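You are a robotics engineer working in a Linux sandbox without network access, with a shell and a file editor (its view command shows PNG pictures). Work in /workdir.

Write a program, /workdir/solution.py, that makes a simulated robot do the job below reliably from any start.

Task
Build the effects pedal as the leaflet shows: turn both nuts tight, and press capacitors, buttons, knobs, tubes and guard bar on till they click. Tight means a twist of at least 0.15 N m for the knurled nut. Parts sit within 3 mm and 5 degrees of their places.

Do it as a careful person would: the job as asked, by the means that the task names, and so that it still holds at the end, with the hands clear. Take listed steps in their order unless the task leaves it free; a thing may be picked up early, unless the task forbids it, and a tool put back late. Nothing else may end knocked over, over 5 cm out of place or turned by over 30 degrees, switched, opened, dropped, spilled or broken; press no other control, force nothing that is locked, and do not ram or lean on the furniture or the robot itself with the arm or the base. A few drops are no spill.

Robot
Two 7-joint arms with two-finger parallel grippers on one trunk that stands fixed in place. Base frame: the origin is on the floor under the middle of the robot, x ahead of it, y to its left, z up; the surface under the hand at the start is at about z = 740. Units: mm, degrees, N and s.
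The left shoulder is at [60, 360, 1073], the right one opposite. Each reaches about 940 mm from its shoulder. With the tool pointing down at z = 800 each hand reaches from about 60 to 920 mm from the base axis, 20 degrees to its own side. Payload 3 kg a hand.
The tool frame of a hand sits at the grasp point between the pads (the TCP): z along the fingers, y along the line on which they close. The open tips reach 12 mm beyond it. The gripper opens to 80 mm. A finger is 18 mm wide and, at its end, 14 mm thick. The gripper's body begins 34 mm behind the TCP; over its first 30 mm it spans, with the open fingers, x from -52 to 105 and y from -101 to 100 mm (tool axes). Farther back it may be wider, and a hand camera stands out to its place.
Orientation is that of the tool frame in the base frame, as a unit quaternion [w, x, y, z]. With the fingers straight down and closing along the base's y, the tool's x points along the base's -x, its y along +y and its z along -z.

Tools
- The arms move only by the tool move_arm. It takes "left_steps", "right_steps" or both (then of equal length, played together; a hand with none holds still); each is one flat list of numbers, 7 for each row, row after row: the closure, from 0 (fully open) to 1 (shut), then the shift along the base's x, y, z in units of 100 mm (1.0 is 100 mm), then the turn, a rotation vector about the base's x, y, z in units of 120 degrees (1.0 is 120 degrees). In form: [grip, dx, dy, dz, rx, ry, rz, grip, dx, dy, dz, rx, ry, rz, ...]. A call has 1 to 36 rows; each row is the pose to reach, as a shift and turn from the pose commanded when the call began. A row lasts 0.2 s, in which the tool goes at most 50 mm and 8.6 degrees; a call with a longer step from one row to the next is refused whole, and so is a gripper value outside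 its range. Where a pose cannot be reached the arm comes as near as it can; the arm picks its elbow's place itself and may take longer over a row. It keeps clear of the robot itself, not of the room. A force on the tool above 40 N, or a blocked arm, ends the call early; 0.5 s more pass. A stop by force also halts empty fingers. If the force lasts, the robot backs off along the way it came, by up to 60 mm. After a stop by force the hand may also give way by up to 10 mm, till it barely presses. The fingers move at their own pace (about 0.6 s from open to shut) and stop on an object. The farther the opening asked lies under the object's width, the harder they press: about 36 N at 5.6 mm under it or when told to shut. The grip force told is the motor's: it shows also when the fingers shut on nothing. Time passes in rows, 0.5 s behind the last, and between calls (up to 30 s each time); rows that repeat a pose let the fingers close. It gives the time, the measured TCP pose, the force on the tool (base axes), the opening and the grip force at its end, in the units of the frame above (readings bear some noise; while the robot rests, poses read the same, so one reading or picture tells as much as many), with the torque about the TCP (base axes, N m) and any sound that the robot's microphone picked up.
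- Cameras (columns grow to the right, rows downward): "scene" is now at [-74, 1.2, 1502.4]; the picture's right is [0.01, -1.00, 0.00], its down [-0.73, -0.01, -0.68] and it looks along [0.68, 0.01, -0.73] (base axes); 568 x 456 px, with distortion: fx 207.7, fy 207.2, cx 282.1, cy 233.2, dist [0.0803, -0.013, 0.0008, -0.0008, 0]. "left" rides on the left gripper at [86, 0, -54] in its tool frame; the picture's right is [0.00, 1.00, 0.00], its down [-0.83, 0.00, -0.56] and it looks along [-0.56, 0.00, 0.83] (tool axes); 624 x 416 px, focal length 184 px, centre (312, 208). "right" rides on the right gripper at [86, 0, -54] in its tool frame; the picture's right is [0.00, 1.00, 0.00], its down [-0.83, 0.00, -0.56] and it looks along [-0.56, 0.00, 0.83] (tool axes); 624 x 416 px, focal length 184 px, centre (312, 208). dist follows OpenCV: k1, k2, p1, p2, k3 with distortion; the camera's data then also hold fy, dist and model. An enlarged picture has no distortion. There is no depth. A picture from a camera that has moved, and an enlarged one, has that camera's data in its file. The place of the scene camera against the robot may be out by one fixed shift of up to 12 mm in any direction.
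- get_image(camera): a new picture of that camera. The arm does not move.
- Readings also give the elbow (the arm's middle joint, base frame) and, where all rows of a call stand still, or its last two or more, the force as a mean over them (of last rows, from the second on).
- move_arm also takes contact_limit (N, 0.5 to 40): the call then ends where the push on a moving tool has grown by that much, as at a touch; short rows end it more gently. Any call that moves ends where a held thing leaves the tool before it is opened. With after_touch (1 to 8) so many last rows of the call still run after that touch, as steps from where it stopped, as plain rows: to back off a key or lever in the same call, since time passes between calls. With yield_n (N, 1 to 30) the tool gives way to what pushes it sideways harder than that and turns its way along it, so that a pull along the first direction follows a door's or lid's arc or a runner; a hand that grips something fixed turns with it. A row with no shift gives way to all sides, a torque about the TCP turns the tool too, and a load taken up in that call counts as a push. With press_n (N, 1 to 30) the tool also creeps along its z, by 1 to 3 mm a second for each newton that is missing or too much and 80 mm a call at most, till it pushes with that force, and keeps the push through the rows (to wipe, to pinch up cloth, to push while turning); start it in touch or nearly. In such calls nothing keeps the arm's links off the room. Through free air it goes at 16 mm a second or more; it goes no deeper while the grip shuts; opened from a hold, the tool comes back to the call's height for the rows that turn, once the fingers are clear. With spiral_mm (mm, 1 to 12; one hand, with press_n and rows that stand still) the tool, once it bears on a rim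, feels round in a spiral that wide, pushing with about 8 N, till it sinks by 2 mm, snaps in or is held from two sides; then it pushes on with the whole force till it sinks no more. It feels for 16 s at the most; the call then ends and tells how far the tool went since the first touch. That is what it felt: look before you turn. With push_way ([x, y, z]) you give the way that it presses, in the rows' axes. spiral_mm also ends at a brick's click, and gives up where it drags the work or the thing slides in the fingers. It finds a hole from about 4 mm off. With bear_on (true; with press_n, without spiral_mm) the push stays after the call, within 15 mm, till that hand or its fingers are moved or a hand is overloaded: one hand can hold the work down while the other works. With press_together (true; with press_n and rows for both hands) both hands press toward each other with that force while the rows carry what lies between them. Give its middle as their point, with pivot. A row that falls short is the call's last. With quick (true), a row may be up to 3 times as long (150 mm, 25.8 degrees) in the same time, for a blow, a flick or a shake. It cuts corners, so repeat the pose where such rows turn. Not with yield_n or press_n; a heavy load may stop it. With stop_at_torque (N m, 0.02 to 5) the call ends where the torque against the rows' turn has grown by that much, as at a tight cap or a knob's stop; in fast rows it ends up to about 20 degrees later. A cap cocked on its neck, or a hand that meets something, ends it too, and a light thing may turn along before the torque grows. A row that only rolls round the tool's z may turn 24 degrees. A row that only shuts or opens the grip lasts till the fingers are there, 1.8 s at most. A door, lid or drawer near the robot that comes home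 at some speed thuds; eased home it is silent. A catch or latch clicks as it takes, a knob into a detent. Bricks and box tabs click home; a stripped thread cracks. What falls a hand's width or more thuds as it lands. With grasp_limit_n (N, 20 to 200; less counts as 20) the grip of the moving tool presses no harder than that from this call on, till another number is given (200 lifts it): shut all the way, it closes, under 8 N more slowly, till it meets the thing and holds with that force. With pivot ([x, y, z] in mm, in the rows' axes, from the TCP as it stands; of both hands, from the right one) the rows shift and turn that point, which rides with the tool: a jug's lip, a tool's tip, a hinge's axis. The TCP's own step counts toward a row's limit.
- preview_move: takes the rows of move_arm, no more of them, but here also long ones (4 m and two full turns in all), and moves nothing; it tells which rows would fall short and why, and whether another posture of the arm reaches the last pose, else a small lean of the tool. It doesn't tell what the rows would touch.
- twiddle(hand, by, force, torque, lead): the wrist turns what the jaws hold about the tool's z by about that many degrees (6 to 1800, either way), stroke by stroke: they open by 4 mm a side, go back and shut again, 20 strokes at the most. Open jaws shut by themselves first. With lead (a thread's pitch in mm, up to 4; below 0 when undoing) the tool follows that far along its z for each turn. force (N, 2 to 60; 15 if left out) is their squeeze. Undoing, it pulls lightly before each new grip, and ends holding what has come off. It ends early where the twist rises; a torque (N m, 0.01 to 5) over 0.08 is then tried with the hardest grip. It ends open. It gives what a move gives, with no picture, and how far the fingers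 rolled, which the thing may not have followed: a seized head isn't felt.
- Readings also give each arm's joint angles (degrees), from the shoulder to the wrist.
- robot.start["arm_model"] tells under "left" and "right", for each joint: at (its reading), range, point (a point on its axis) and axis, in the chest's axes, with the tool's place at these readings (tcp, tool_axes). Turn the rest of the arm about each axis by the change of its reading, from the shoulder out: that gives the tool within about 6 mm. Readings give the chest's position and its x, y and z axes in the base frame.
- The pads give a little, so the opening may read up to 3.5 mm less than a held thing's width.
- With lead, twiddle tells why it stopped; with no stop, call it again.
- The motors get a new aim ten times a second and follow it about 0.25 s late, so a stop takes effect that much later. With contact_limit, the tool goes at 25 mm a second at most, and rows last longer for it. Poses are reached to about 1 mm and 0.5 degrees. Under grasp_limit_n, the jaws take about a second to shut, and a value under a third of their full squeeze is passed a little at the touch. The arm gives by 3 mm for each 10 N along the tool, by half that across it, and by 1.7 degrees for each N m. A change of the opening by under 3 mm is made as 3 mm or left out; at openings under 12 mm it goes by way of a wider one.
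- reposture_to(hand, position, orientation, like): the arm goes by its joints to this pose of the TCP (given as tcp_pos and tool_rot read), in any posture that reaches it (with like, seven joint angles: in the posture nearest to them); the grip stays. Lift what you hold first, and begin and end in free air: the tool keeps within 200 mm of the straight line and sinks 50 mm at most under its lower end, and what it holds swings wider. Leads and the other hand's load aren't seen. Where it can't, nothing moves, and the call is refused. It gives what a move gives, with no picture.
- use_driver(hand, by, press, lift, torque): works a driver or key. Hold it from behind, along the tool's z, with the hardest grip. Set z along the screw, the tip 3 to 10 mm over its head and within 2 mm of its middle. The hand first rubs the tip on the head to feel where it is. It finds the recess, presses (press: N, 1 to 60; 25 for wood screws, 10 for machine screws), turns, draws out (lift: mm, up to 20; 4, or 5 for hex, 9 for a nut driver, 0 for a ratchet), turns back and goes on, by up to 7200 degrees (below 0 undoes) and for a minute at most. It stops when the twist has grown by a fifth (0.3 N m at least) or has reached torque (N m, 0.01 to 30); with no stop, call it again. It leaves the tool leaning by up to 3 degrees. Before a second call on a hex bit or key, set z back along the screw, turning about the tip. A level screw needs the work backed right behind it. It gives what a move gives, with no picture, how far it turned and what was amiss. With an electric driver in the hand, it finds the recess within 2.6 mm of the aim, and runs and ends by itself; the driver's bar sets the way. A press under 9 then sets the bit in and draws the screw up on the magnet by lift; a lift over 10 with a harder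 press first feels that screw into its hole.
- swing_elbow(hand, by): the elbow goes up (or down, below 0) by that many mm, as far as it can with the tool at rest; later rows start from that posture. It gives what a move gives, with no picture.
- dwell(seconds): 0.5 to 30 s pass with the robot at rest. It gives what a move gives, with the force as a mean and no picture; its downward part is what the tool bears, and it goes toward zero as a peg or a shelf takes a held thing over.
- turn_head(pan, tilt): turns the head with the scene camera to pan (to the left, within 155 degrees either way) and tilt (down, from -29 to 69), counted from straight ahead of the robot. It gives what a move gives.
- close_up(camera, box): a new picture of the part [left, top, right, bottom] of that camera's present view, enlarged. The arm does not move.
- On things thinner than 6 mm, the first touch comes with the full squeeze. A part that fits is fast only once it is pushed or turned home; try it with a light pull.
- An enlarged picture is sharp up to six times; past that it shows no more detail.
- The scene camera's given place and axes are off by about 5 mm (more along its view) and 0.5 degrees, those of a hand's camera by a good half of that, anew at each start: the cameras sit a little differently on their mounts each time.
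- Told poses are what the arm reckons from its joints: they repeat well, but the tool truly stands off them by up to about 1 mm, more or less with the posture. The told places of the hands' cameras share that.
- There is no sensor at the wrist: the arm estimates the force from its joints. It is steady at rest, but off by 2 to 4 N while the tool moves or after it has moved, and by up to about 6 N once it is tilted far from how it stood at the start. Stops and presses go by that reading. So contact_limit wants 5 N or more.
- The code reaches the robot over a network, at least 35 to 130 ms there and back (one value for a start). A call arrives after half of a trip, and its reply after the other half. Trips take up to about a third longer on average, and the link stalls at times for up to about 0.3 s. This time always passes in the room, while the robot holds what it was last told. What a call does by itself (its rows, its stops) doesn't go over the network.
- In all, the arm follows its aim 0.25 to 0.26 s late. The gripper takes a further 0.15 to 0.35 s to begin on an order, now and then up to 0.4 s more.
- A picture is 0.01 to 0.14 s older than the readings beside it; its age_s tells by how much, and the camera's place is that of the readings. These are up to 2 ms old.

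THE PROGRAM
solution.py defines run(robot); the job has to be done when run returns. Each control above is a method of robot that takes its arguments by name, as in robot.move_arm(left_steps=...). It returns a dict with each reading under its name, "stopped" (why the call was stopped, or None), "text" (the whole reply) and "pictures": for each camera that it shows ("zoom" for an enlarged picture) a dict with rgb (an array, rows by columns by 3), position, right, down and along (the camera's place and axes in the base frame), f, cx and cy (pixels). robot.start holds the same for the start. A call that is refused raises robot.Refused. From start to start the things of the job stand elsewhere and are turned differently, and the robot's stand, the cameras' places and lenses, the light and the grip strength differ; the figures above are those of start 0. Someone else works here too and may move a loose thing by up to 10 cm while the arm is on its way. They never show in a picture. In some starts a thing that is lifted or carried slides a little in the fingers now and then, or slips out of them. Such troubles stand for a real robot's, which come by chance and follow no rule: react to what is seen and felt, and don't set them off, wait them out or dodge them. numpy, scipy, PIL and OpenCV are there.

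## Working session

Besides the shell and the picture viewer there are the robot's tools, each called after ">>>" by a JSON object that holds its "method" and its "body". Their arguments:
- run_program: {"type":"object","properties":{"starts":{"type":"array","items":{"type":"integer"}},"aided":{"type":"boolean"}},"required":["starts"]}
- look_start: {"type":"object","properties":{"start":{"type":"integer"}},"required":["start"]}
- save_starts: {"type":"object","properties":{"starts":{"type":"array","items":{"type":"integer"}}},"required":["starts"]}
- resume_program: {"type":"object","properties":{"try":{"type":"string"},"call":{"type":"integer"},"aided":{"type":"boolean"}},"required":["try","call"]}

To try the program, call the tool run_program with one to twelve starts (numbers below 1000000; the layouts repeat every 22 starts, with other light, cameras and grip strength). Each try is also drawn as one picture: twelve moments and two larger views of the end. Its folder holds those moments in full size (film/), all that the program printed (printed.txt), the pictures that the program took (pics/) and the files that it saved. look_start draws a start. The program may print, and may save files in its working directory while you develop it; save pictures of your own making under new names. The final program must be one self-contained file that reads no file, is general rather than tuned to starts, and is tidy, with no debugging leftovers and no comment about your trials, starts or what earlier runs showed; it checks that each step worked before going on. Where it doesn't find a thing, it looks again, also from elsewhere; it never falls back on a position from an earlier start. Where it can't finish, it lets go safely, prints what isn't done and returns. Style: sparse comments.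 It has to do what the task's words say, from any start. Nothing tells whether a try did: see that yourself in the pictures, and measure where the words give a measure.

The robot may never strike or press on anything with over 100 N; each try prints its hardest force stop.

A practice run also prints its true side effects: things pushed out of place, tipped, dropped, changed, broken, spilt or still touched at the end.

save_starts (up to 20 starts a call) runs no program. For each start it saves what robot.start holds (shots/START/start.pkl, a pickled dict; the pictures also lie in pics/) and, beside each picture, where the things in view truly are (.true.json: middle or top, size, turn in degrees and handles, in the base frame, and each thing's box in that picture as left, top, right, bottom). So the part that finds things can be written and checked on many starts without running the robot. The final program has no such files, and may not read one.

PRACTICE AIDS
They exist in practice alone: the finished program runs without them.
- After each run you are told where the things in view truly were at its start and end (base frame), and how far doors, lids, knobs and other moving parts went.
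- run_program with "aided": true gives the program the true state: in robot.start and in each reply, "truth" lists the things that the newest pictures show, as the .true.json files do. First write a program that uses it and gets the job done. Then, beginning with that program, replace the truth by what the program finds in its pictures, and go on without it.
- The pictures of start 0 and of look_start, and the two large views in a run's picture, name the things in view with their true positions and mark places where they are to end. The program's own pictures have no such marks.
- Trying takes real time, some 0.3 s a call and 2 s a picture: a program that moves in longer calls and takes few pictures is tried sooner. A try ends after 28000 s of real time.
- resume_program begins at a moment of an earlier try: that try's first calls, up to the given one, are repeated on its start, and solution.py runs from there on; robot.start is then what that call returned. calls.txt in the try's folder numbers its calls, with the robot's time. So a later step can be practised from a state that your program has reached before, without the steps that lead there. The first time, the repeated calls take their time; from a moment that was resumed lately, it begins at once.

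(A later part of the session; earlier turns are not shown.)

```bash
cd /workdir && cat src/60_moves.py src/65_watch.py
```

```text
# ---------------------------------------------------------------- getting about

TABLE = 740


class Mover:
    """Takes the hands through free air."""

    def __init__(self, robot):
        self.rig = Rig(robot)
        self.arms = self.rig.arms
        self.bench = Bench(vec(600, 0, TABLE + TRAY))

    def leeway(self, arm, tool):
        """By how much the hand and its load would be clear of the bench and the other hand."""
        bench, other = self.bench, self.rig.other(arm)
        opening = arm.width if arm.load else arm.opening
        P = tool @ np.vstack([BODY, finger_points(round(opening))])
        least = room(bench, tool, opening, [arm.load])
        if arm.load:
            load = tool @ arm.in_hand @ arm.load.kind.points
            least = min(least, bench.over_floor(load).min(), bench.clearance(load, [arm.load]).min())
            P = np.vstack([P, load])
        if norm(other.pose.p - tool.p) < 420:
            P = other.pose.inv @ P
            least = min(least, *(solid.distance(P).min() - 10 for solid in hand_solids(other.width) + wrist_solids()))
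        return least

    def routes(self, arm, goal):
        start, level = arm.pose, self.bench.level
        yield [goal]
        for back in (0, 70, 150):
            for height in (0, 120, 170, 240):
                top = max(start.p[2], goal.p[2], level + height)
                a, b = (Pose((*pose.p[:2], top), pose.R) for pose in (start, goal))
                yield [a, b, goal] if not back else [a, a.shifted(-back * X), b.shifted(-back * X), b, goal]
                if back:
                    yield [a, arm.between(a, b, [0.5])[0].shifted(back * (X if a.p[0] + b.p[0] < 800 else -X)), b, goal]

    def route(self, arm, goal):
        enough = min(14, self.leeway(arm, arm.pose) - 0.5, self.leeway(arm, goal) - 0.5)
        best = -np.inf, None
        for stops in self.routes(arm, goal):
            least, path = np.inf, arm.path(stops, 14)
            for pose in path:
                ends = min(norm(pose.p - arm.pose.p), norm(pose.p - goal.p))
                least = min(least, self.leeway(arm, pose) - max(enough, min(ends / 5, 14)),
                            (arm.slack(pose) + 5) / 5, (520 - arm.slack(pose)) / 5)
                if least <= best[0]:
                    break
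            best = max(best, (least, stops), key=lambda option: option[0])
            if least >= 0:
                break
        if best[0] < 0: log('tight route', best[0], enough)  #DEV
        return best[1]

    def reached(self, arm, goal):
        if arm.move(*self.route(arm, goal), step=32 if arm.load else 45):
            return True
        if "force" in (self.rig.state["stopped"] or ""):
            raise Lost(f"the {arm.name} hand met something on its way")
        return norm(arm.pose.p - goal.p) < 30 and arm.move(goal, step=20)

    def travel(self, arm, goal):
        if self.reached(arm, goal):
            return
        if abs(arm.wound) > 150:
            arm.move(arm.pose @ Pose(R=turn(Z, 25 * np.sign(arm.wound))))
        if arm.twisted:
            self.park(arm)
        if self.reached(arm, goal):
            return
        arm.failures.append(goal)
        raise Trouble(f"the {arm.name} arm did not get to its place")

    def park(self, arm):
        if not arm.parked:
            goal = Pose((550, arm.side * 560, self.bench.level + 220), downward(0))
            arm.move(*self.route(arm, goal))
            if arm.twisted and norm(arm.pose.p - goal.p) < 150:
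                arm.untwist()
                arm.move(goal)
            arm.parked = norm(arm.pose.p - goal.p) < 50

    def go(self, arm, goal):
        self.park(self.rig.other(arm))
        self.travel(arm, goal)

    def vantage(self, points, distance, sides=None, own=(), arms=None):
        """An arm and a pose from which its camera sees the points well; from one of some sides, if they are given."""
        centre, options = points.mean(0), []
        for arm in arms or self.arms:
            for side in range(0, 360, 20):
                off = min((abs(wrap(side - wanted)) for wanted in sides), default=0) if sides else 0
                for slope, scale in grid((42, 55, 70), (1, 1.25, 1.6)):
                    eye = centre + scale * distance * turn(heading(side - 90), slope) @ heading(side)
                    for lean in (0, 15):
                        R = turn(heading(side + 90), lean) @ downward(side + 180)
                        tool = Pose(eye - R @ EYE, R)
                        cost = (arm.strain(tool) + off / 12 + 4 * (scale - 1) + abs(slope - (45 if sides else 58)) / 14
                                + 1.5 * arm.parked + norm(tool.p - arm.pose.p) / 400 + lean / 15)
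                        options.append((cost, arm, tool, eye))
        best = np.inf, None, None
        for cost, arm, tool, eye in sorted(options, key=lambda option: option[0]):
            if cost >= best[0]:
                break
            if not arm.load and room(self.bench, tool, 80) > 12:
                cost += 12 * self.bench.screened(points, eye, own) + 2 * arm.dread(tool)
                best = min(best, (cost, arm, tool), key=lambda option: option[0])
        if not best[1]:
            raise Trouble("no place to look from")
        return best[1:]

    def view(self, points, distance, margin, sides=None, own=(), arms=None):
        arm, tool = self.vantage(points, distance, sides, own, arms)
        arm.opening = 80
        self.go(arm, tool)
        return arm.look(points, margin)


# ---------------------------------------------------------------- keeping track

# Places for the hands to look from: ahead of the pedal, to its side, above it, and their yaw.
STATIONS = ((-65, 170, 310, 0), (90, 230, 260, 0), (-150, 60, 290, -20), (20, 330, 280, -50))


class Watcher(Mover):
    """Keeps the picture of the bench up to date."""

    def __init__(self, robot):
        super().__init__(robot)
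        self.seats = leaflet_steps()
        self.base = None

    @property
    def pedal(self):
        return [self.base] + [seat.thing for seat in self.seats if seat.thing]

    @property
    def outline(self):
        return np.concatenate([thing.points for thing in self.pedal])

    def member(self, kind):
        return next(thing for thing in self.pedal if thing.kind is kind)

    def place(self, seat):
        return self.member(seat.host).pose @ seat.place

    def pedal_model(self, shown=None):
        """The whole pedal in the frame of its base; with the edges of just one part, if that is given."""
        members = [(thing, self.base.pose.inv @ thing.pose) for thing in self.pedal]
        return Model([Placed(solid, pose) for thing, pose in members for solid in thing.kind.opaque],
                     lambda eye: [moved(np.concatenate(thing.kind.edges(pose.inv @ eye)), pose)
                                  for thing, pose in members if shown in (None, thing)])

    def move_pedal(self, pose):
        for thing in self.pedal[1:]:
            thing.pose = pose @ (self.base.pose.inv @ thing.pose)
        self.base.pose = pose

    def look_at_pedal(self, arm):
        picture = arm.look(self.outline, 4)
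        if arm.load:
            picture.blinds.append((arm.pose @ arm.in_hand, arm.load.kind.solids))
        return picture

    def sight_pedal(self, pictures, radius=6):
        """Takes the pedal's place from pictures; tells whether they show it."""
        model, step, swivel = self.pedal_model(), 2 if radius < 20 else 4, min(radius, 42)
        pose = Pose((*self.base.pose.p[:2], self.bench.level), turn(Z, bearing(self.base.pose.R[:, 0])))
        poses = [pose.nudged(vec(0, 0, 0, 0, 0, yaw)) for yaw in np.arange(-swivel, swivel + 1, 1.5 * step)]
        starts = [pose, sweep(model, poses, pictures, level_shifts(radius, step), step)[0]]
        fit = max((Fit(model, start, pictures, (4, 4, 0.3, 0.1, 0.1, 3), (1.5 * step, 2, 1.2, 0.8, 0.6)) for start in starts),
                  key=lambda f: f.quality)
        log('pedal', [p.id for p in pictures], fit.quality, fit.seen, self.base.pose.gap(fit.pose), 'z', fit.pose.p[2] - self.bench.level)  #DEV
        if fit.quality > 0.4:
            self.move_pedal(fit.pose)
        return fit.quality > 0.4 or radius < 18 and self.sight_pedal(pictures, 18)

    def relocate_pedal(self):
        for sides, radius in ((None, 18), (None, 130), ([90, 270], 130)):
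            if self.sight_pedal([self.view(self.outline, 200 + radius, radius, sides, self.pedal)], radius):
                return
        raise Trouble("the pedal is nowhere to be seen")

    def sight_member(self, thing, pictures, spread):
        """Where one part of the pedal shows, given the place of the rest."""
        model, relative = self.pedal_model(thing), self.base.pose.inv @ thing.pose
        own = Model([Placed(solid, relative.inv) for solid in model.opaque],
                    lambda eye: [moved(e, relative.inv) for e in model.edges(relative @ eye)])
        fit = Fit(own, thing.pose, pictures, spread, (2.5, 1.5, 0.9, 0.6) if spread[2] > 1 else (1.2, 0.8, 0.6))
        log('member', thing.kind.name, fit.quality, fit.seen, thing.pose.gap(fit.pose))  #DEV
        return fit

    def sight_load(self, arm):
        """Takes the load's place between the pads from a picture; it may have slid down or swung."""
        kind, tool = arm.load.kind, arm.pose
        if kind is BAR and abs(arm.in_hand.R[0, 1]) > 0.9 and abs(arm.in_hand.R[2, 2]) > 0.6:
            return  # seen end-on, it tells nothing
        model, expected = kind.untoned if kind.size < 75 else kind, tool @ arm.in_hand
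        picture = arm.look(expected @ kind.points, 8)

        def fitted(pose, swivel):
            spread = (3, 3, 3, 4, 4, 4) if kind.big else (1, 0.4, 1, 0.3, swivel, 0.3)
            return Fit(model, tool.inv @ pose, [picture], spread, (2, 1.2, 0.8, 0.5), held=True)

        fit = fitted(expected, 0.5)
        log('load', picture.id, kind.name, fit.quality, fit.seen, arm.in_hand.gap(aligned(kind, fit.pose, arm.in_hand)), true_of(kind.name, (tool @ fit.pose).p))  #DEV
        if fit.quality < 0.75:
            swung = [Pose(tool.p, turn(tool.R[:, 1], a)) @ Pose(-tool.p) @ expected for a in (0, -6, 6, -12, 12, -20, 20, -30, 30)]
            slides = grid(np.arange(0, 10, 1.2), (-1.5, 0, 1.5)) @ vec(-rise(tool), np.cross(rise(tool), tool.R[:, 1]))
            slid = max((fitted(pose, 2) for pose in sweep(model, swung, [picture], slides, 1.6)[:3]), key=lambda f: f.quality)
            if slid.quality > max(fit.quality + 0.2, 0.7):
                fit = slid
                log('SLID', fit.quality, fit.seen, arm.in_hand.gap(aligned(kind, fit.pose, arm.in_hand)), true_of(kind.name, (tool @ fit.pose).p))  #DEV
        if fit.quality > 0.55:
            arm.in_hand = aligned(kind, fit.pose, arm.in_hand)

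    def set_camera(self, arm):
        """Learns how the camera sits on the hand from where it shows the open pads."""
        picture = arm.look(arm.pose @ grid((-9, 9), (-55, 55), (-7, 12)), 4)
        picture.blinds, model, steps = (), pad_model(arm.width), np.arange(-8, 8.1, 1.25)
        start = sweep(model, [picture.tool], [picture], grid(steps, steps, steps), 1.25)[0]
        fit = Fit(model, start, [picture], (4, 4, 4, 0.2, 0.2, 0.2), (1.5, 1, 0.6, 0.5))
        log('pads', arm.name, fit.quality, picture.tool.gap(fit.pose))  #DEV
        if fit.quality > 0.75:
            arm.mount.pose = fit.pose.inv @ picture.camera
        return fit.quality > 0.75

    def level_camera(self, arm):
        """Turns the camera about the pads till the base lies level; gives the base's pose."""
        tools = [Pose(self.base.pose.p + vec(-back, arm.side * aside, 200) - R @ EYE, R)
                 for back, aside, lean, yaw in grid((55, 90, 130), (0, 50), (0, -15), (0, -25, -50))
                 for R in [turn(Z, yaw * arm.side) @ turn(Y, lean) @ DOWN]]
        tools.sort(key=lambda tool: arm.strain(tool) + angle(tool @ EYE - self.base.pose.p, Z) / 10)
        for tool in tools[:9:4]:
            self.go(arm, tool)
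            if self.set_camera(arm):
                break
        picture = arm.look(self.base.points, 18)
        start = locate(BASE, self.base.pose.p, [picture], self.bench, 20).pose
        fit = Fit(BASE, start, [picture], (5, 5, 5, 1.5, 1.5, 2), (4, 3, 2, 1.2, 0.8, 0.6))
        if fit.quality < 0.4:
            raise Lost("the base is not where it seemed to be")
        tool = picture.tool.p
        level = Pose(tool, swing(fit.pose.axis, Z)) @ Pose(-tool)
        arm.mount.pose = picture.tool.inv @ level @ picture.camera
        log('level', arm.name, fit.quality, (level @ fit.pose).p, rotvec(level.R))  #DEV
        return level @ fit.pose

    def find_base(self):
        for x, y in ((480, 200), (620, 180), (380, 260), (560, 330)):
            found = []
            for arm in self.arms:
                self.travel(arm, Pose((x, arm.side * y, self.bench.level + 330), downward(0)))
            for arm in self.arms:
                picture = arm.look(grid((x - 110, x + 360), (-220, 220), [self.bench.level]))
                if not arm.mount.cast.any():
                    arm.mount.cast = mat_tint(picture, self.bench.cells[::6, ::6].reshape(-1, 3))
                found += View([picture], self.bench).sightings(BASE, 4)
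            log('find', [(round(t.score, 2), t.pose.p.round()) for t in found])  #DEV
            if found and best(found).score > 0.4:
                return best(found)
        raise Trouble("the pedal's base is nowhere to be seen")

    def set_up(self):
        """Finds the pedal's base, learns the cameras from it, and maps the bench around it."""
        self.base = self.find_base()
        self.bench.things = [self.base]
        poses = [self.level_camera(arm) for arm in self.arms]
        self.base.pose = poses[0].toward(poses[1], 0.5)
        self.bench = bench = Bench(self.base.pose.p.copy())
        bench.things, tiles, wide = [self.base], [], []
        for arm, pictures in self.overview(*STATIONS[0]):
            tiles.append(pictures)
            wide.append(arm.look(arm.pose @ grid([0], (-900, 900), [0])))
            arm.mount.cast = mat_tint(wide[-1], bench.middle + grid(range(-130, 131, 10), range(-250, 251, 10), [0]))
        bench.things.append(find_leaflet(bench, wide))
        find_mat(bench, [View(pictures, bench, 0) for pictures in tiles])
        views = [View(pictures, bench) for pictures in tiles]
        wanted = {STAND: 1} | Counter(seat.kind for seat in self.seats if seat.kind is not BAR)
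        take_stock(bench, views, wanted)
        bench.things += find_holders(bench, views)
        self.search(wanted, wanted, STATIONS[1:])

    def overview(self, ahead, aside, height, yaw):
        """Each arm with its pictures of its half of the bench."""
        x, y, z = middle = self.bench.middle
        for arm in self.arms:
            tool = Pose((np.clip(x + ahead, 330, 780), y + arm.side * aside, z + height), downward(yaw * arm.side))
            if np.isfinite(arm.strain(tool)):
                arm.opening = 80
                self.go(arm, tool)
                yield arm, [arm.look(middle + grid(xs, arm.side * vec(*ys), [0]))
                            for xs in ((-240, -5), (-35, 215)) for ys in ((-60, 180), (150, 400))]

    def rounds(self, stations):
        """Views of the bench from one place after another; in between, views on and around the pedal."""
        for k, station in enumerate(stations):
            yield [View(pictures, self.bench) for _, pictures in self.overview(*station)]
            for side in (180, 90, 270, 0) if k == 1 else ():
                pictures = [self.view(self.outline, 210, 45, [side], self.pedal)]
                top = [thing for thing in self.pedal if thing.kind.deck][-1]
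                yield [View(pictures, self.bench), View(pictures, self.bench, on=top)]

    def search(self, wanted, needed, stations):
        """Looks for the wanted things till those of the needed kinds are all found."""
        rounds = self.rounds(stations)
        log('stock', *[f'{t.kind.name[:5]} {t.score:.2f} {t.pose.p.round()}' for t in self.bench.things if not t.fixed])  #DEV
        while any(sum(thing.sure for thing in self.bench.of(kind)) < wanted[kind] for kind in needed):
            views = next(rounds, None)
            if views is None:
                return self.bench.mistakes.clear()
            take_stock(self.bench, views, wanted)
            log('stock', *[f'{t.kind.name[:5]} {t.score:.2f} {t.pose.p.round()}' for t in self.bench.things if not t.fixed])  #DEV

    def survey(self, needed):
        """Finds the pedal and the loose parts afresh, above all those of one kind."""
        self.relocate_pedal()
        wanted = {STAND: 1} | Counter(seat.kind for seat in self.seats if seat.kind is not BAR or needed is BAR)
        self.bench.things = [thing for thing in self.bench.things if thing.fixed or thing.kind not in wanted]
        self.search(wanted, [needed], STATIONS)

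    def landmark(self, thing):
        """What shows best where a thing is: for the bar its stand, as long as it is in there."""
        stands = self.bench.of(STAND) if thing.kind is BAR and thing.pose.axis[2] > 0.9 else []
        return next((stand for stand in stands if norm(stood(stand).p - thing.pose.p) < 12), thing)

    def blinded(self, picture, own):
        """The picture, less what other things hide."""
        picture.blinds = [*picture.blinds, *((t.pose, t.kind.opaque) for t in self.bench.things
                                             if t.kind.big and t not in own and t.kind.edges)]
        return picture

    def update(self, thing, pictures, radius=8):
        """Takes a thing's place from close pictures; tells whether they show it."""
        shown = self.landmark(thing)
        pictures = [self.blinded(picture, [thing, shown]) for picture in pictures]
        seen = refine(shown, pictures, self.bench, radius)
        log('see', thing.kind.name, [p.id for p in pictures], seen.score, seen.pose.p, shown.pose.gap(aligned(seen.kind, seen.pose, shown.pose)), 'tilt', angle(seen.pose.axis, Z), true_of(thing.kind.name, seen.pose.p))  #DEV
        rivals = (BUTTON, CREAM_KNOB) if thing.kind is NUT and not thing.inspected else ()
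        if seen.score < FAINT or any(refine(Thing(kind, seen.pose), pictures, self.bench).score > max(seen.score, 0.68)
                                     for kind in rivals):
            return False
        shown.pose = aligned(shown.kind, seen.pose, shown.pose)
        if shown is not thing:
            thing.pose = stood(shown)
        return True

    def inspect(self, thing):
        """Makes sure of a thing from close by: where it lies, which end is its top, and what lies next to it."""
        kind, bench = thing.kind, self.bench
        own = [thing, self.landmark(thing)]
        ends = [bearing(s * thing.pose.axis) + a for s in SIDES for a in (-25, 25)]
        plain = kind.round and kind not in (TUBE, NUT)
        sides = ends if plain and abs(thing.pose.axis[2]) < 0.6 else None
        distance, thing.inspected = 130 + 0.9 * kind.size, False
        pictures = [self.view(thing.points, distance, 14 if kind.big else 32, sides, own)]
        found = self.update(thing, pictures, 10)
        marks = top_marks(thing, pictures[0]) if plain else 1
        tilted = not lies_flat(thing, bench, 8 if kind.big else 3)
        if found and (abs(marks) < 0.5 or (tilted or kind is BAR) and own[1] is thing):
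            first = bearing(pictures[0].camera.p - thing.pose.p)
            ends = [bearing(s * thing.pose.axis) + a for s in SIDES for a in (-30, 0, 30)]
            sides = [side for side in ends if abs(wrap(side - first)) > 40] if abs(marks) < 0.5 else [first - 80, first + 80]
            pictures.append(self.view(thing.points, distance, 25, sides, own))
            found = self.update(thing, pictures)
            marks = sum(top_marks(thing, picture) for picture in pictures) if plain else 1
        if not found:
            bench.mistakes.append((kind, thing.pose.p))
            raise Lost(f"the {kind.name} is not where it was seen")
        log('marks', marks)  #DEV
        if marks < 0 or kind in (NUT, TRANSFORMER) and thing.pose.axis[2] < 0:
            thing.pose = flipped(thing.pose)
        for other in bench.things:
            if other not in own and not other.fixed and other.kind is not BAR and other.distance(thing.points).min() < 45:
                fit = Fit(other.kind, other.pose, pictures[:1], (2, 2, 0.5, 2, 2, 3), (2.5, 1.5, 1))
                if fit.quality > 0.55 and fit.seen > 0.4:
                    other.pose = fit.pose
        thing.inspected = True
```

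```bash
cd /workdir && cat src/50_plans.py src/35_parts.py
```

```text
# ---------------------------------------------------------------- grasps and plans

HOVER = 42
AWKWARD = 14


class Grasp:
    """The tool's pose in a part's frame, the part's width between the pads, and which way is up in that frame.
    Tipped is how the tool leans when it lets go, if the part is to topple then."""

    def __init__(self, hold, width, cost, gaps=(10, 5), up=Z):
        self.hold, self.width, self.cost, self.gaps, self.up = hold, width, cost, gaps, up
        self.tipped, self.in_holes = None, False
        self.least = width - 4.5

    def way_out(self, tool):
        return -tool.axis if self.in_holes else rise(tool)


class Seat:
    """A part's place on its host. It first meets the host at entry above that place, and is past every rim at play."""

    def __init__(self, kind, host, place, entry):
        self.kind, self.host, self.place, self.entry = kind, host, Pose(place), entry
        self.snaps, self.play = kind not in (BOARD, TRANSFORMER, COVER, NUT), {NUT: 8.5, BAR: 3.8}.get(kind, 2.7)
        self.thing, self.done, self.tries = None, False, 0


def leaflet_steps():
    steps = [(BOARD, BASE, [(26, 0, 18.4)], 9),
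             (TRANSFORMER, BASE, [(-34, 0, 23.5)], 7),
             (CAPACITOR, BOARD, [(14, 53 * s, 12) for s in SIDES], 5),
             (COVER, BASE, [(0, 0, 6.3)], 62),
             (NUT, BASE, [(*at, 52.8) for at in SWITCHES], 20),
             (BUTTON, BASE, [(*at, 68.5) for at in SWITCHES], 7),
             (CREAM_KNOB, BOARD, [(-19, 44, 40)], 11),
             (YELLOW_KNOB, BOARD, [(-19, 0, 40)], 11),
             (TEAL_KNOB, BOARD, [(-19, -44, 40)], 11),
             (TUBE, BOARD, [(14, 24 * s, 42) for s in SIDES], 15),
             (BAR, COVER, [(40, 0, 78)], 8)]
    return [Seat(kind, host, place, entry) for kind, host, places, entry in steps for place in places]


def pad_reach(R, direction):
    """How far the pads stand out from the TCP in a direction."""
    P = finger_points(0)
    return float(((P[P[:, 2] > -8] * vec(1, 0, 1)) @ R.T @ direction).max())


def from_above(point, width, yaw, lean, cost, gaps=(10, 5)):
    """A grasp from a part's top whose lowest pad corner is level with the point."""
    R = turn(Z, yaw) @ turn(Y, lean) @ DOWN
    return Grasp(Pose(vec(*point) + pad_reach(R, -Z) * Z, R), width, cost + abs(lean) / 10, gaps)


def from_side(kind, R, cost, offset=(0, 0, 0)):
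    """A grasp of a round part that lies with its x down. One that is askew may turn the part square."""
    along, length, diameter = abs(R[2, 1]), 2 * kind.half + 3 * (kind is TUBE), 2 * kind.radius
    across = np.sqrt(1 - min(along, 1) ** 2)
    width = (diameter + 2 * PAD * along) / across if kind is TUBE and along < 0.9 else length * along + diameter * across
    grasp = Grasp(Pose(vec(*offset) + (kind.radius - 1.6 - pad_reach(R, X)) * X, R), width, cost, up=-X)
    if min(along, across) > 0.1:
        grasp.least = min(length, diameter) - 4.5
    return grasp


def by_rods(places, leans):
    """Grasps of the bar as it lies with its x down, at places given as y, z and yaw."""
    return [Grasp(Pose(vec(depth - pad_reach(R, X), y, z), R), 8, abs(lean) / 8 + (7 - depth) / 2, (16, 8), -X)
            for y, z, yaw in places for lean in leans for depth in (7, 4.5, 2.6)
            for R in [turn(X, yaw) @ SIDEWAYS @ turn(Y, lean)]]


def through_holes(yaw, lean):
    """The cover, by the web between the holes for the tubes."""
    R = turn(Z, yaw) @ turn(Y, lean) @ DOWN
    grasp = Grasp(Pose(vec(40, 0, 40.5) - 6 * R[:, 2], R), 30, abs(lean) / 4, [4])
    grasp.in_holes = True
    return grasp


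SIDEWAYS = np.array([-Z, Y, X]).T


def over_bar(lean, cost):
    R = turn(Y, lean) @ downward(90)
    return Grasp(Pose(19 * Z - 3 * R[:, 2], R), 8, cost, [14])


@cache
def taking_grasps(kind):
    """For the top of a part that the other hand holds out."""
    if kind is BAR:
        return seating_grasps(kind)[:3]
    return [from_above((0, 0, 1), 2 * kind.radius, 0, lean, 0) for lean in ([0] if kind is NUT else [0, 10, 20])]


@cache
def giving_grasps(kind):
    """For the lower half of a lying part."""
    if kind is BAR:
        return by_rods([(58 * s, -8, 0) for s in SIDES], (0, -12, 12))
    return [from_side(kind, R, lean / 8, (0, 0, -1 - pad_reach(R, Z)))
            for lean in (0, 12) for R in [SIDEWAYS @ turn(Y, -lean)]]


@cache
def seating_grasps(kind):
    leans = (0, -10, 10, -20, 20, -30, 30)
    if kind is BOARD:
        return [from_above((14, 0, 8.5), 70, yaw, lean, 0) for yaw in (0, 180) for lean in leans]
    if kind is COVER:
        return [through_holes(180, lean) for lean in (0, -8, 8, -16, 16)]
    if kind is TRANSFORMER:
        return [from_above((0, 0, z), width, yaw, lean, z / 4) for width, yaw in ((30, 90), (40, 0))
                for z in (0, 3, 5) for lean in leans]
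    if kind is BAR:
        return [over_bar(lean, abs(lean) / 10) for lean in leans]
    feet = {CAPACITOR: (7.5, 11), NUT: (1.6, 3), BUTTON: (2.5, 5), TUBE: [28]}.get(kind, (3, 6))
    return [from_above((0, 0, foot - kind.half), 2 * kind.radius, 0, lean, (foot - feet[0]) / 3)
            for foot in feet for lean in ([0] if kind is NUT else leans)]


@cache
def pressing_grasps(kind):
    """The shut fingertips on a part's top."""
    top = kind.points[:, 2].max() + 1.5
    return [from_above((0, 0, top), 0, 90, lean, 0, [0]) for lean in (0, -10, 10, -20, 20, -30, 30)]


@cache
def fetching_grasps(kind):
    """Every grasp that serves to carry a part elsewhere."""
    leans, offsets = (0, -12, 12, -24, 24, -34, 34, -44, 44), (0, -5, 5)
    if kind is TRANSFORMER:
        return [from_above(x * heading(yaw) + z * Z, width, yaw, lean, (z + 6 + abs(x)) / 3)
                for width, yaw in ((30, 90), (40, 0)) for z in (-6, 0, 4) for lean in leans for x in offsets]
    if kind is COVER:
        return seating_grasps(kind) + [through_holes(0, lean) for lean in (0, -8, 8)]
    if kind is BAR:
        places = [(58 * s, -8, yaw) for s in SIDES for yaw in (0, 180)] + list(grid((0, -32, 32), [19], (90, 270)))
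        upright = [over_bar(lean, 6 - abs(lean) / 10) for lean in (-42, -30, -18, 18, 30, 42)]
        for grasp in upright:
            grasp.tipped = turn(X, 30 * np.sign(grasp.hold.axis[0]))
        return upright + by_rods(places, leans)
    if not kind.round:
        return seating_grasps(kind)
    upright = [from_above((x, 0, foot - kind.half), 2 * kind.radius, 0, lean, (foot + abs(x)) / 3)
               for foot in (1.6, kind.half) for lean in leans for x in offsets]
    if kind is TUBE:
        sides = [(0, 0, offsets + (-12, 12)), (90, 3, [0])]
        sides += [(s * a, 2 + a / 15, (0, -7, 7)) for a in (15, 30, 45) for s in SIDES]
    else:
        sides = [(0, 0, offsets), (90, 1, offsets)] + [(a, 6 - abs(wrap(a - 45, 90)) / 10, [0]) for a in range(0, 180, 15) if a % 90]
    return upright + [from_side(kind, R, cost + abs(lean) / 10 + abs(x) / 3 + high / 2,
                                vec(-high, 0, x + 1.5) if kind is TUBE else turn(X, yaw) @ vec(-high, 0, x))
                      for side, cost, xs in sides for yaw in (side, side + 180) for lean in leans
                      for x in xs for high in (0, 2.5) for R in [turn(X, yaw) @ SIDEWAYS @ turn(Y, lean)]]


@cache
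def righting_grasps(kind):
    """For a part that stands on a wrong face. Taken well aslant, it can be toppled onto the next one."""
    if kind is TRANSFORMER:
        faces = [(turn(axis, a), yaw + b, height, width, 12) for axis, yaw, height, width in ((Y, 0, 15, 40), (X, 90, 20, 30))
                 for a in (-90, 90) for b in (0, 180)]
    else:
        faces = [(turn(X, 180), 0, kind.half, 2 * kind.radius, kind.radius)]
    grasps = []
    for up, yaw, height, width, thickness in faces:
        for lean in (44, 0, 20, -20):
            aside = max(0, 12 - thickness) * (lean > 40)
            grasp = from_above(aside * heading(yaw) + (max(-height, height - 22) + 1.6) * Z, width, yaw, lean, 8 * (lean < 40))
            grasp.hold, grasp.up = Pose(R=up.T) @ grasp.hold, up[2]
            grasp.tipped = turn(Y, -27) if lean > 40 else None
            grasps.append(grasp)
    return grasps


def upset(thing):
    z = thing.pose.axis[2]
    return z < -0.6 if thing.kind.round else thing.kind is TRANSFORMER and z < 0.6


def alike(kind, pose):
    """The poses that a part of this kind can't be told from."""
    if kind.round and abs(pose.axis[2]) < 0.95:
        pose = Pose(pose.p, pose.R @ turn(Z, bearing(-pose.R[2])))
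    step = 15 if kind.round else 180 if kind in (TRANSFORMER, BAR) else 360
    return [pose @ Pose(R=turn(Z, yaw)) for yaw in range(0, 360, step)]


def rise(tool):
    """The steepest way up between the pads."""
    return unit(Z - tool.R[:, 1] * tool.R[2, 1])


def room(bench, tool, opening, ignore=(), own=None):
    """By how much the hand is clearer of everything than it has to be, in mm."""
    fingers, body = tool @ finger_points(round(opening)), tool @ BODY
    return min(4 * (bench.over_floor(fingers).min() - 0.8), bench.clearance(fingers, (own, *ignore)).min() - 1.2,
               bench.over_floor(body).min() - 4, bench.clearance(body, ignore).min() - 4)


def access(bench, tool, grasp, gaps, ignore=(), own=None):
    """The cost and the opening of coming down to a grasp."""
    best = np.inf, None
    for k, gap in enumerate(gaps):
        least = room(bench, tool, grasp.width + gap, ignore, own)
        for height, extra in ((0, 0), (8, gap), (20, gap), (HOVER, gap)):
            if least > 0:
                least = min(least, room(bench, tool.shifted(height * grasp.way_out(tool)), grasp.width + extra, ignore, own))
        if least > 0:
            best = min(best, (k + 3 * ramp(least, 3, 0), grasp.width + gap))
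    return best


class Reach:
    """A way for an arm to have a part in a grasp."""

    def __init__(self, cost, arm, grasp, pose, opening=None):
        self.cost, self.arm, self.grasp, self.pose, self.opening = cost, arm, grasp, pose, opening
        self.tool = pose @ grasp.hold


def best_reach(bench, choices, poses, gaps=None, ignore=(), own=None):
    """The cheapest reach among (arm, grasp, further cost) choices and the part's poses, or None."""
    options = [Reach(cost + arm.strain(pose @ grasp.hold), arm, grasp, pose)
               for arm, grasp, cost in choices for pose in poses if pose.R[2] @ grasp.hold.axis < -0.6]
    best = None
    for option in sorted(options, key=lambda o: o.cost):
        if option.cost >= (best.cost if best else np.inf):
            break
        cost, option.opening = access(bench, option.tool, option.grasp, gaps or option.grasp.gaps, ignore, own)
        option.cost += cost + option.arm.dread(option.tool)
        if own and np.isfinite(cost):
            eye = option.tool.shifted(HOVER * rise(option.tool)) @ EYE
            option.cost += 6 * bench.screened(option.pose @ own.kind.points, eye, [own])
        if option.cost < (best.cost if best else np.inf):
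            best = option
    return best


class Planner:
    """Finds ways from where a part lies to one of some open seats."""

    def __init__(self, bench, arms, thing, seats):
        self.bench, self.arms, self.thing, self.seats = bench, arms, thing, seats
        self.kind, self.known = thing.kind, {}

    def seating(self, arm, grasp):
        if (arm, grasp) not in self.known:
            poses = [pose for seat in self.seats for pose in alike(self.kind, seat)]
            ignore = [self.thing] + self.bench.of(BOARD) * (self.kind is COVER)
            self.known[arm, grasp] = best_reach(self.bench, [(arm, grasp, grasp.cost)], poses, [4.4], ignore)
        return self.known[arm, grasp]

    def taking(self, arm):
        """The best grasp in which to take the part from the other hand, and its cost.
        Where none gets it to a seat, it can still be stood on the mat and picked anew."""
        detour = np.inf if self.kind in (TUBE, BAR) else AWKWARD
        return min(((grasp, reach.cost if (reach := self.seating(arm, grasp)) else detour + grasp.cost)
                    for grasp in taking_grasps(self.kind)), key=lambda option: option[1])

    def lying(self, pose):
        return (self.kind.round or self.kind is BAR) and abs(pose.axis[2]) < 0.6

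    def pick(self, pose):
        """The pick from which the part gets to a seat without being put down."""
        if self.kind is TRANSFORMER and pose.axis[2] < 0:
            pose = flipped(pose)
        if self.lying(pose):
            choices = [(giver, grasp, grasp.cost + self.taking(taker)[1])
                       for giver, taker in (self.arms, self.arms[::-1]) for grasp in giving_grasps(self.kind)]
        else:
            choices = [(arm, grasp, seating.cost) for arm in self.arms for grasp in seating_grasps(self.kind)
                       if (seating := self.seating(arm, grasp))]
        return best_reach(self.bench, choices, alike(self.kind, pose), own=self.thing)


def fetching(bench, arms, thing):
    grasps = (righting_grasps if upset(thing) else fetching_grasps)(thing.kind)
    choices = [(arm, grasp, grasp.cost) for arm in arms for grasp in grasps]
    return best_reach(bench, choices, alike(thing.kind, thing.pose), own=thing)


def free_spots(bench, thing):
    """Points on bare mat with room for the thing, those that both arms reach well first."""
    bare = cv2.distanceTransform(np.pad(bench.bare, 1).astype(np.uint8), cv2.DIST_L2, 3)[1:-1, 1:-1] * CELL
    P, bare = bench.cells[::10, ::10].reshape(-1, 3), bare[::10, ::10].ravel()
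    radius = thing.kind.size * (0.5 if thing.kind.big else 1)
    spare = np.minimum(bare - 0.6 * radius, bench.clearance(P + 8 * Z, [thing], 120) - radius)
    cost = np.hypot(0.7 * (P[:, 0] - 540), P[:, 1]) / 50 + 5 * ramp(spare, 35, 5)
    spots = []
    for k in np.argsort(cost):
        if spare[k] > 5 and all(norm(P[k] - p) > 40 for p in spots):
            spots.append(P[k])
    return spots


def putting(bench, arm, grasp, thing, onward=None):
    """Where the arm can put down a part that it has in a grasp; best where onward(pose) finds a cheap next pick."""
    kind, found, topples = thing.kind, [], grasp.tipped is not None
    held = grasp.tipped @ DOWN @ grasp.hold.R.T if topples else swing(grasp.up, Z)
    flat, height = resting(kind, held)
    lift = 1.5 - (np.vstack([kind.points, grasp.hold @ finger_points(round(grasp.width) + 8)]) @ held[2]).min()
    for k, spot in enumerate(free_spots(bench, thing)[:25]):
        for yaw in range(0, 360, 45):
            rest = Pose(spot + height * Z, turn(Z, yaw) @ flat)
            there = Pose(spot + lift * Z, turn(Z, yaw) @ held) if topples else rest
            if bench.clearance(rest @ kind.points, [thing]).min() > 4:
                reach = best_reach(bench, [(arm, grasp, k / 3)], [there], [4 if grasp.in_holes else 6], [thing])
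                following = reach and (onward(rest) if onward else reach)
                if following:
                    reach.cost += following.cost
                    found.append(reach)
        if len(found) > 5:
            break
    return min(found, key=lambda reach: reach.cost, default=None)


# ---------------------------------------------------------------- the parts
# Pedal frame: x from the switches toward the tubes, z up from the underside of the base.

SIDES = (-1, 1)
SWITCHES = [(-36, 52 * s) for s in SIDES]


def like(tint, red, blue, width):
    return np.exp(-((tint[..., 0] - red) ** 2 + (tint[..., 1] - blue) ** 2) / width ** 2)


def wooden(tint):
    return like(tint, 0.32, -0.45, 0.2)


def metallic(tint):
    return np.maximum(like(tint, 0.12, -0.09, 0.1), ramp(abs(tint[..., 2]), 0.2, 0.4) * like(tint, 0.1, -0.08, 0.22))


class Kind(Model):
    """A sort of part. The cue rates tints for it and is high at its spots, over a patch of the given radius.
    Rests are the attitudes in which it can lie, each with the height of its origin. Other things can lie on its deck."""

    def __init__(self, name, solids, edges, cue, spots, patch, size, rests, glass=False, deck=None):
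        super().__init__(solids, edges, glass)
        self.name, self.cue, self.spots, self.patch = name, cue, vec(*spots), patch
        self.size, self.rests, self.big, self.deck = size, rests, size > 50, deck
        self.points, self.round = np.concatenate([solid.points for solid in solids]), False

    def distance(self, P):
        return np.min([solid.distance(P) for solid in self.solids], 0)


def yawed(height, step, span=360, R=np.eye(3)):
    return [(turn(Z, yaw) @ R, height) for yaw in np.arange(0, span, step)]


def round_kind(name, r, half, edges, cue, spots, patch, solids=None):
    rests = [(np.eye(3), half)] + yawed(r, 12, 360 if solids else 180, turn(Y, 90))
    kind = Kind(name, solids or [Post(r, (-half, half))], edges, cue, spots, patch, np.hypot(r, half), rests, bool(solids))
    kind.round, kind.radius, kind.half = True, r, half
    return kind


def plain_kind(name, r, half, bevel, tone, cue):
    post = Post(r - 0.1, (bevel - half, half - bevel))
    spots = [0.8 * r * heading(a) + s * half * Z for a in range(0, 360, 60) for s in (-0.7, 0, 0.5)]
    kind = round_kind(name, r, half, lambda eye: [post_outline(post, eye, tone)], cue, spots, r - 1.5)
    kind.opaque = []
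    return kind


def base_kind():
    slabs = [Box((-62, 62), (-80, 80), (0, 5)), Box((-59, 59), (-77, 77), (0, 12))]
    bodies = [Box((x - 9.8, x + 9.8), (y - 9.7, y + 9.7), (12, 45)) for x, y in SWITCHES]
    stems = [Post(r, z, at) for at in SWITCHES for r, z in ((6, (45, 59)), (4, (59, 68)))]
    bracket = [Box((-52.5, -15.5), (20.7 * s, 23.5 * s), (12, 18.5)) for s in SIDES]
    bracket += [Box((-34 + 15.7 * t, -34 + 18.5 * t), (10.1 * s, 23.5 * s), (12, 18.5)) for s in SIDES for t in SIDES]
    standoffs = [Post(4, (12, 17), (x, 62.5 * s)) for x in (4, 48) for s in SIDES]
    pins = [Post(2, (17, 26), (4, 62.5 * s)) for s in SIDES]

    def edges(eye):
        return ([frame((-62, 62), (-80, 80), 4.8, LIGHT, 4)] + [box_outline(b, eye, BLUE) for b in bodies]
                + [box_outline(b, eye, DARK) for b in bracket] + [limbs(p, eye, ANY) for p in stems]
                + [post_outline(p, eye, YELLOW, 12) for p in standoffs])

    return Kind("base", slabs + bodies + stems + bracket + standoffs + pins, edges,
                lambda t: np.maximum(like(t, 0.12, -0.09, 0.12), ramp(t[..., 2], 0.2, 0.4)),
                grid((-8, 8), (-30, 0, 30), [12]), 65, 120, yawed(0, 5), deck=slabs[1])


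def board_kind():
    plate = Box((-28, 28), (-68, 68), (0, 2))
    sockets = [Post(11, (2, 22), (14, 24 * s)) for s in SIDES]
    pots, bushes, shafts = ([Post(r, z, (-19, y)) for y in (-44, 0, 44)]
                            for r, z in ((8, (2, 14)), (4.4, (14, 31)), (3, (31, 42.5))))
    rings = [Post(9.6, (2, 7), (14, 53 * s)) for s in SIDES]

    def edges(eye):
        return ([box_outline(plate, eye, GREEN)] + [post_outline(p, eye, ANY) for p in sockets + pots]
                + [post_outline(p, eye, ANY, 12) for p in shafts] + [limbs(p, eye, YELLOW) for p in bushes]
                + [rim(7.1, 22, DARK, p.at) for p in sockets] + [post_outline(p, eye, -GREEN) for p in rings]
                + [rim(2.7, 2, -GREEN, (-22, 62.5 * s), 12) for s in SIDES])

    return Kind("circuit board", [plate] + sockets + pots + bushes + shafts + rings, edges,
                lambda t: ramp(-t[..., 1], 0.1, 0.22) * ramp(-t[..., 0], -0.08, 0.04),
                grid([-3], (-60, -22, 0, 22, 60), [2]), 55, 80, yawed(4, 6), deck=plate)


def cover_kind():
    shell = Box((-62, 62), (-80, 80), (0, 41.5))
    bushes = [Post(7, (41.5, 46.5), (40, 58 * s)) for s in SIDES]
    holes = [rim(6.8, 41.5, -RED, at) for at in SWITCHES] + [rim(5.4, 41.5, -RED, (7, y), 16) for y in (-44, 0, 44)]
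    holes += [rim(12.4, 41.5, -RED, (40, 24 * s), 36) for s in SIDES]
    holes += [rim(r, 46.5, tone, p.at, n) for p in bushes for r, tone, n in ((7, -RED, 20), (3.5, DARK, 12))]
    return Kind("cover", [shell] + bushes, lambda eye: [box_outline(shell, eye, RED, 4)] + holes,
                lambda t: ramp(t[..., 0], 0.55, 0.8), grid((-20, 20), (-70, -20, 20, 70), [41.5]), 70, 110, yawed(0, 5),
                deck=shell)


def stand_kind():
    posts = [Post(10.75, (0, 10.5), (0, 58 * s)) for s in SIDES]
    spots = [vec(*p.at, 10.5) + 8 * heading(a) for p in posts for a in range(0, 360, 60)]
    return Kind("stand", posts, lambda eye: [post_outline(p, eye, YELLOW) for p in posts], wooden, spots, 9, 70,
                yawed(0, 4, 180))


def bar_kind():
    half = vec((0, 46, 19), (0, 54.5, 15.5), (0, 58, 7), (0, 58, -29))
    corners = np.vstack([half[::-1] * vec(1, -1, 1), half])
    rods = [Placed(Post(3.2, (0, norm(b - a))), Pose(a, swing(Z, b - a))) for a, b in zip(corners, corners[1:])]
    collars = [Post(5.5, (-32, -29), (0, 58 * s)) for s in SIDES]
    solids = [Placed(Post(4, (-52, 52)), Pose(19 * Z, turn(X, 90)))] + [Post(4, (-40, 19), post.at) for post in collars]

    def edges(eye):
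        return ([moved(limbs(rod.solid, rod.pose.inv @ eye, -BLUE), rod.pose) for rod in rods]
                + [post_outline(post, eye, ANY, 16) for post in collars])

    spots = np.vstack([grid([0], range(-40, 41, 10), [19]), grid([0], (-58, 58), range(-30, 11, 10))])
    kind = Kind("guard bar", solids, edges, metallic, spots, 22, 74, yawed(4.5, 4, 360, turn(Y, 90)))
    kind.opaque = rods
    return kind


def leaflet_kind():
    up = turn(Y, 28) @ Z
    edges = [line(-211 * Y, 211 * Y, -up, -YELLOW, 8)]
    edges += [line(211 * s * Y, 211 * s * Y + 250 * up, s * Y, LIGHT, 8) for s in SIDES]
    board = Placed(Box((-2, 60), (-213, 213), (-3, 320)), Pose(R=turn(Y, 28)))
    return Kind("leaflet", [board], lambda eye: edges, None, [], 0, 400, yawed(0, 4, 49, turn(Z, -24)), True)


def transformer_kind():
    core, tape = Box((-14.75, 14.75), (-19.8, 19.8), (-11.7, 11.6)), Box((-15.1, 15.1), (-20, 20), (-12.1, 12.1))
    corners = vec((-15.1, -12.1), (15.1, -12.1), (15.1, 12.1), (-15.1, 12.1))
    band = [line((a[0], 8.76 * s, a[1]), (b[0], 8.76 * s, b[1]), s * Y, YELLOW, 2)
            for a, b in zip(corners, np.roll(corners, 1, 0)) for s in SIDES]

    def edges(eye):
        dark, yellow = box_outline(core, eye, DARK, 2), box_outline(tape, eye, YELLOW, 2)
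        return [dark[abs(dark[:, 0, 1]) > 9.5], yellow[abs(yellow[:, 0, 1]) < 8]] + band

    kind = Kind("transformer", [Box((-15, 15), (-20, 20), (-12, 12))], edges, lambda t: ramp(-t[..., 1], 0.6, 0.9),
                grid((-8, 0, 8), (-4, 4), (-6, 6)), 9, 28,
                yawed(12, 9, 180) + yawed(15, 9, 180, turn(Y, 90)) + yawed(20, 9, 180, turn(X, 90)))
    kind.opaque = [core]
    return kind


def nut_kind():
    def edges(eye):
        face = 5 if eye[2] > 0 else -5
        side = post_outline(Post(11.6, (-5, 5)), eye, ANY, 16)
        return [rim(11.6, face, ANY, n=32), rim(6.86, face, ANY), side[side[:, 0, 2] != face]]

    def cue(t):
        return np.maximum(like(t, 0.12, -0.09, 0.1), ramp(t[..., 2], 0.2, 0.4) * like(t, 0.12, -0.09, 0.2))

    kind = round_kind("nut", 12, 5, edges, cue, [9.3 * heading(a) + 5 * Z for a in range(0, 360, 45)], 11)
    kind.opaque = []
    return kind


def tube_kind():
    def edges(eye):
        discs = [arc(8.85, 12.8 * end + 0.6 * s, eye, s * Z, LIGHT) for end in SIDES for s in SIDES]
        return discs + [limbs(Post(10.6, (-15, 17)), eye, ANY, 2.5), limbs(Post(6.9, (-9, 10)), eye, DARK, 2.5),
                        limbs(Post(6.4, (-23, -19.6)), eye, DARK, 1), arc(6.4, -22.4, eye, -Z, DARK),
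                        arc(10.3, 17.8, eye, -Z, ANY), arc(8, 25.4, eye, Z, ANY)]

    solids = [Post(6.5, (-27, -17)), Post(10.3, (-17, 19)), Post(7, (19, 31))]
    return round_kind("tube", 10.3, 27, edges, lambda t: ramp(-t[..., 2], 0, 0.25) * like(t, 0.12, -0.1, 0.25),
                      grid([0], [0], (-7, -2, 3, 8)), 9, solids)


def pad_model(width):
    edges = []
    for s in SIDES:
        def y(v):
            return s * (width / 2 + v)

        edges += [line((PAD, y(9.32), -5), (PAD, y(9.32), 6), s * Y, DARK, 0.7),
                  line((-7, y(8.55), -6.4), (6, y(8.55), -6.4), s * Y, DARK, 0.8),
                  line((7.1, y(1), 9.85), (7.1, y(8), 9.85), Z, DARK, 0.7),
                  line((-PAD, y(1), -6.45), (-PAD, y(7), -6.45), -X, DARK, 0.7)]
    return Model([], lambda eye: edges)


BASE, BOARD, COVER, STAND, BAR = base_kind(), board_kind(), cover_kind(), stand_kind(), bar_kind()
LEAFLET, TRANSFORMER, NUT, TUBE = leaflet_kind(), transformer_kind(), nut_kind(), tube_kind()
CAPACITOR = plain_kind("capacitor", 7, 10, 0.1, BLUE, lambda t: ramp(t[..., 1] - t[..., 0], 0.2, 0.45))
BUTTON = plain_kind("button", 11.5, 7.5, 0.25, DARK, lambda t: ramp(-t[..., 2], 0.2, 0.45) * like(t, 0.12, -0.1, 0.3))
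CREAM_KNOB = plain_kind("cream knob", 9.5, 8.5, 0.5, ANY, lambda t: like(t, 0.17, -0.26, 0.13) * ramp(t[..., 2], -0.4, 0))
YELLOW_KNOB = plain_kind("yellow knob", 9.5, 8.5, 0.5, YELLOW, lambda t: ramp(-t[..., 1], 0.6, 0.9))
TEAL_KNOB = plain_kind("teal knob", 9.5, 8.5, 0.5, TEAL, lambda t: ramp(-t[..., 0], 0.1, 0.3) * like(t, t[..., 0], -0.1, 0.3))
```

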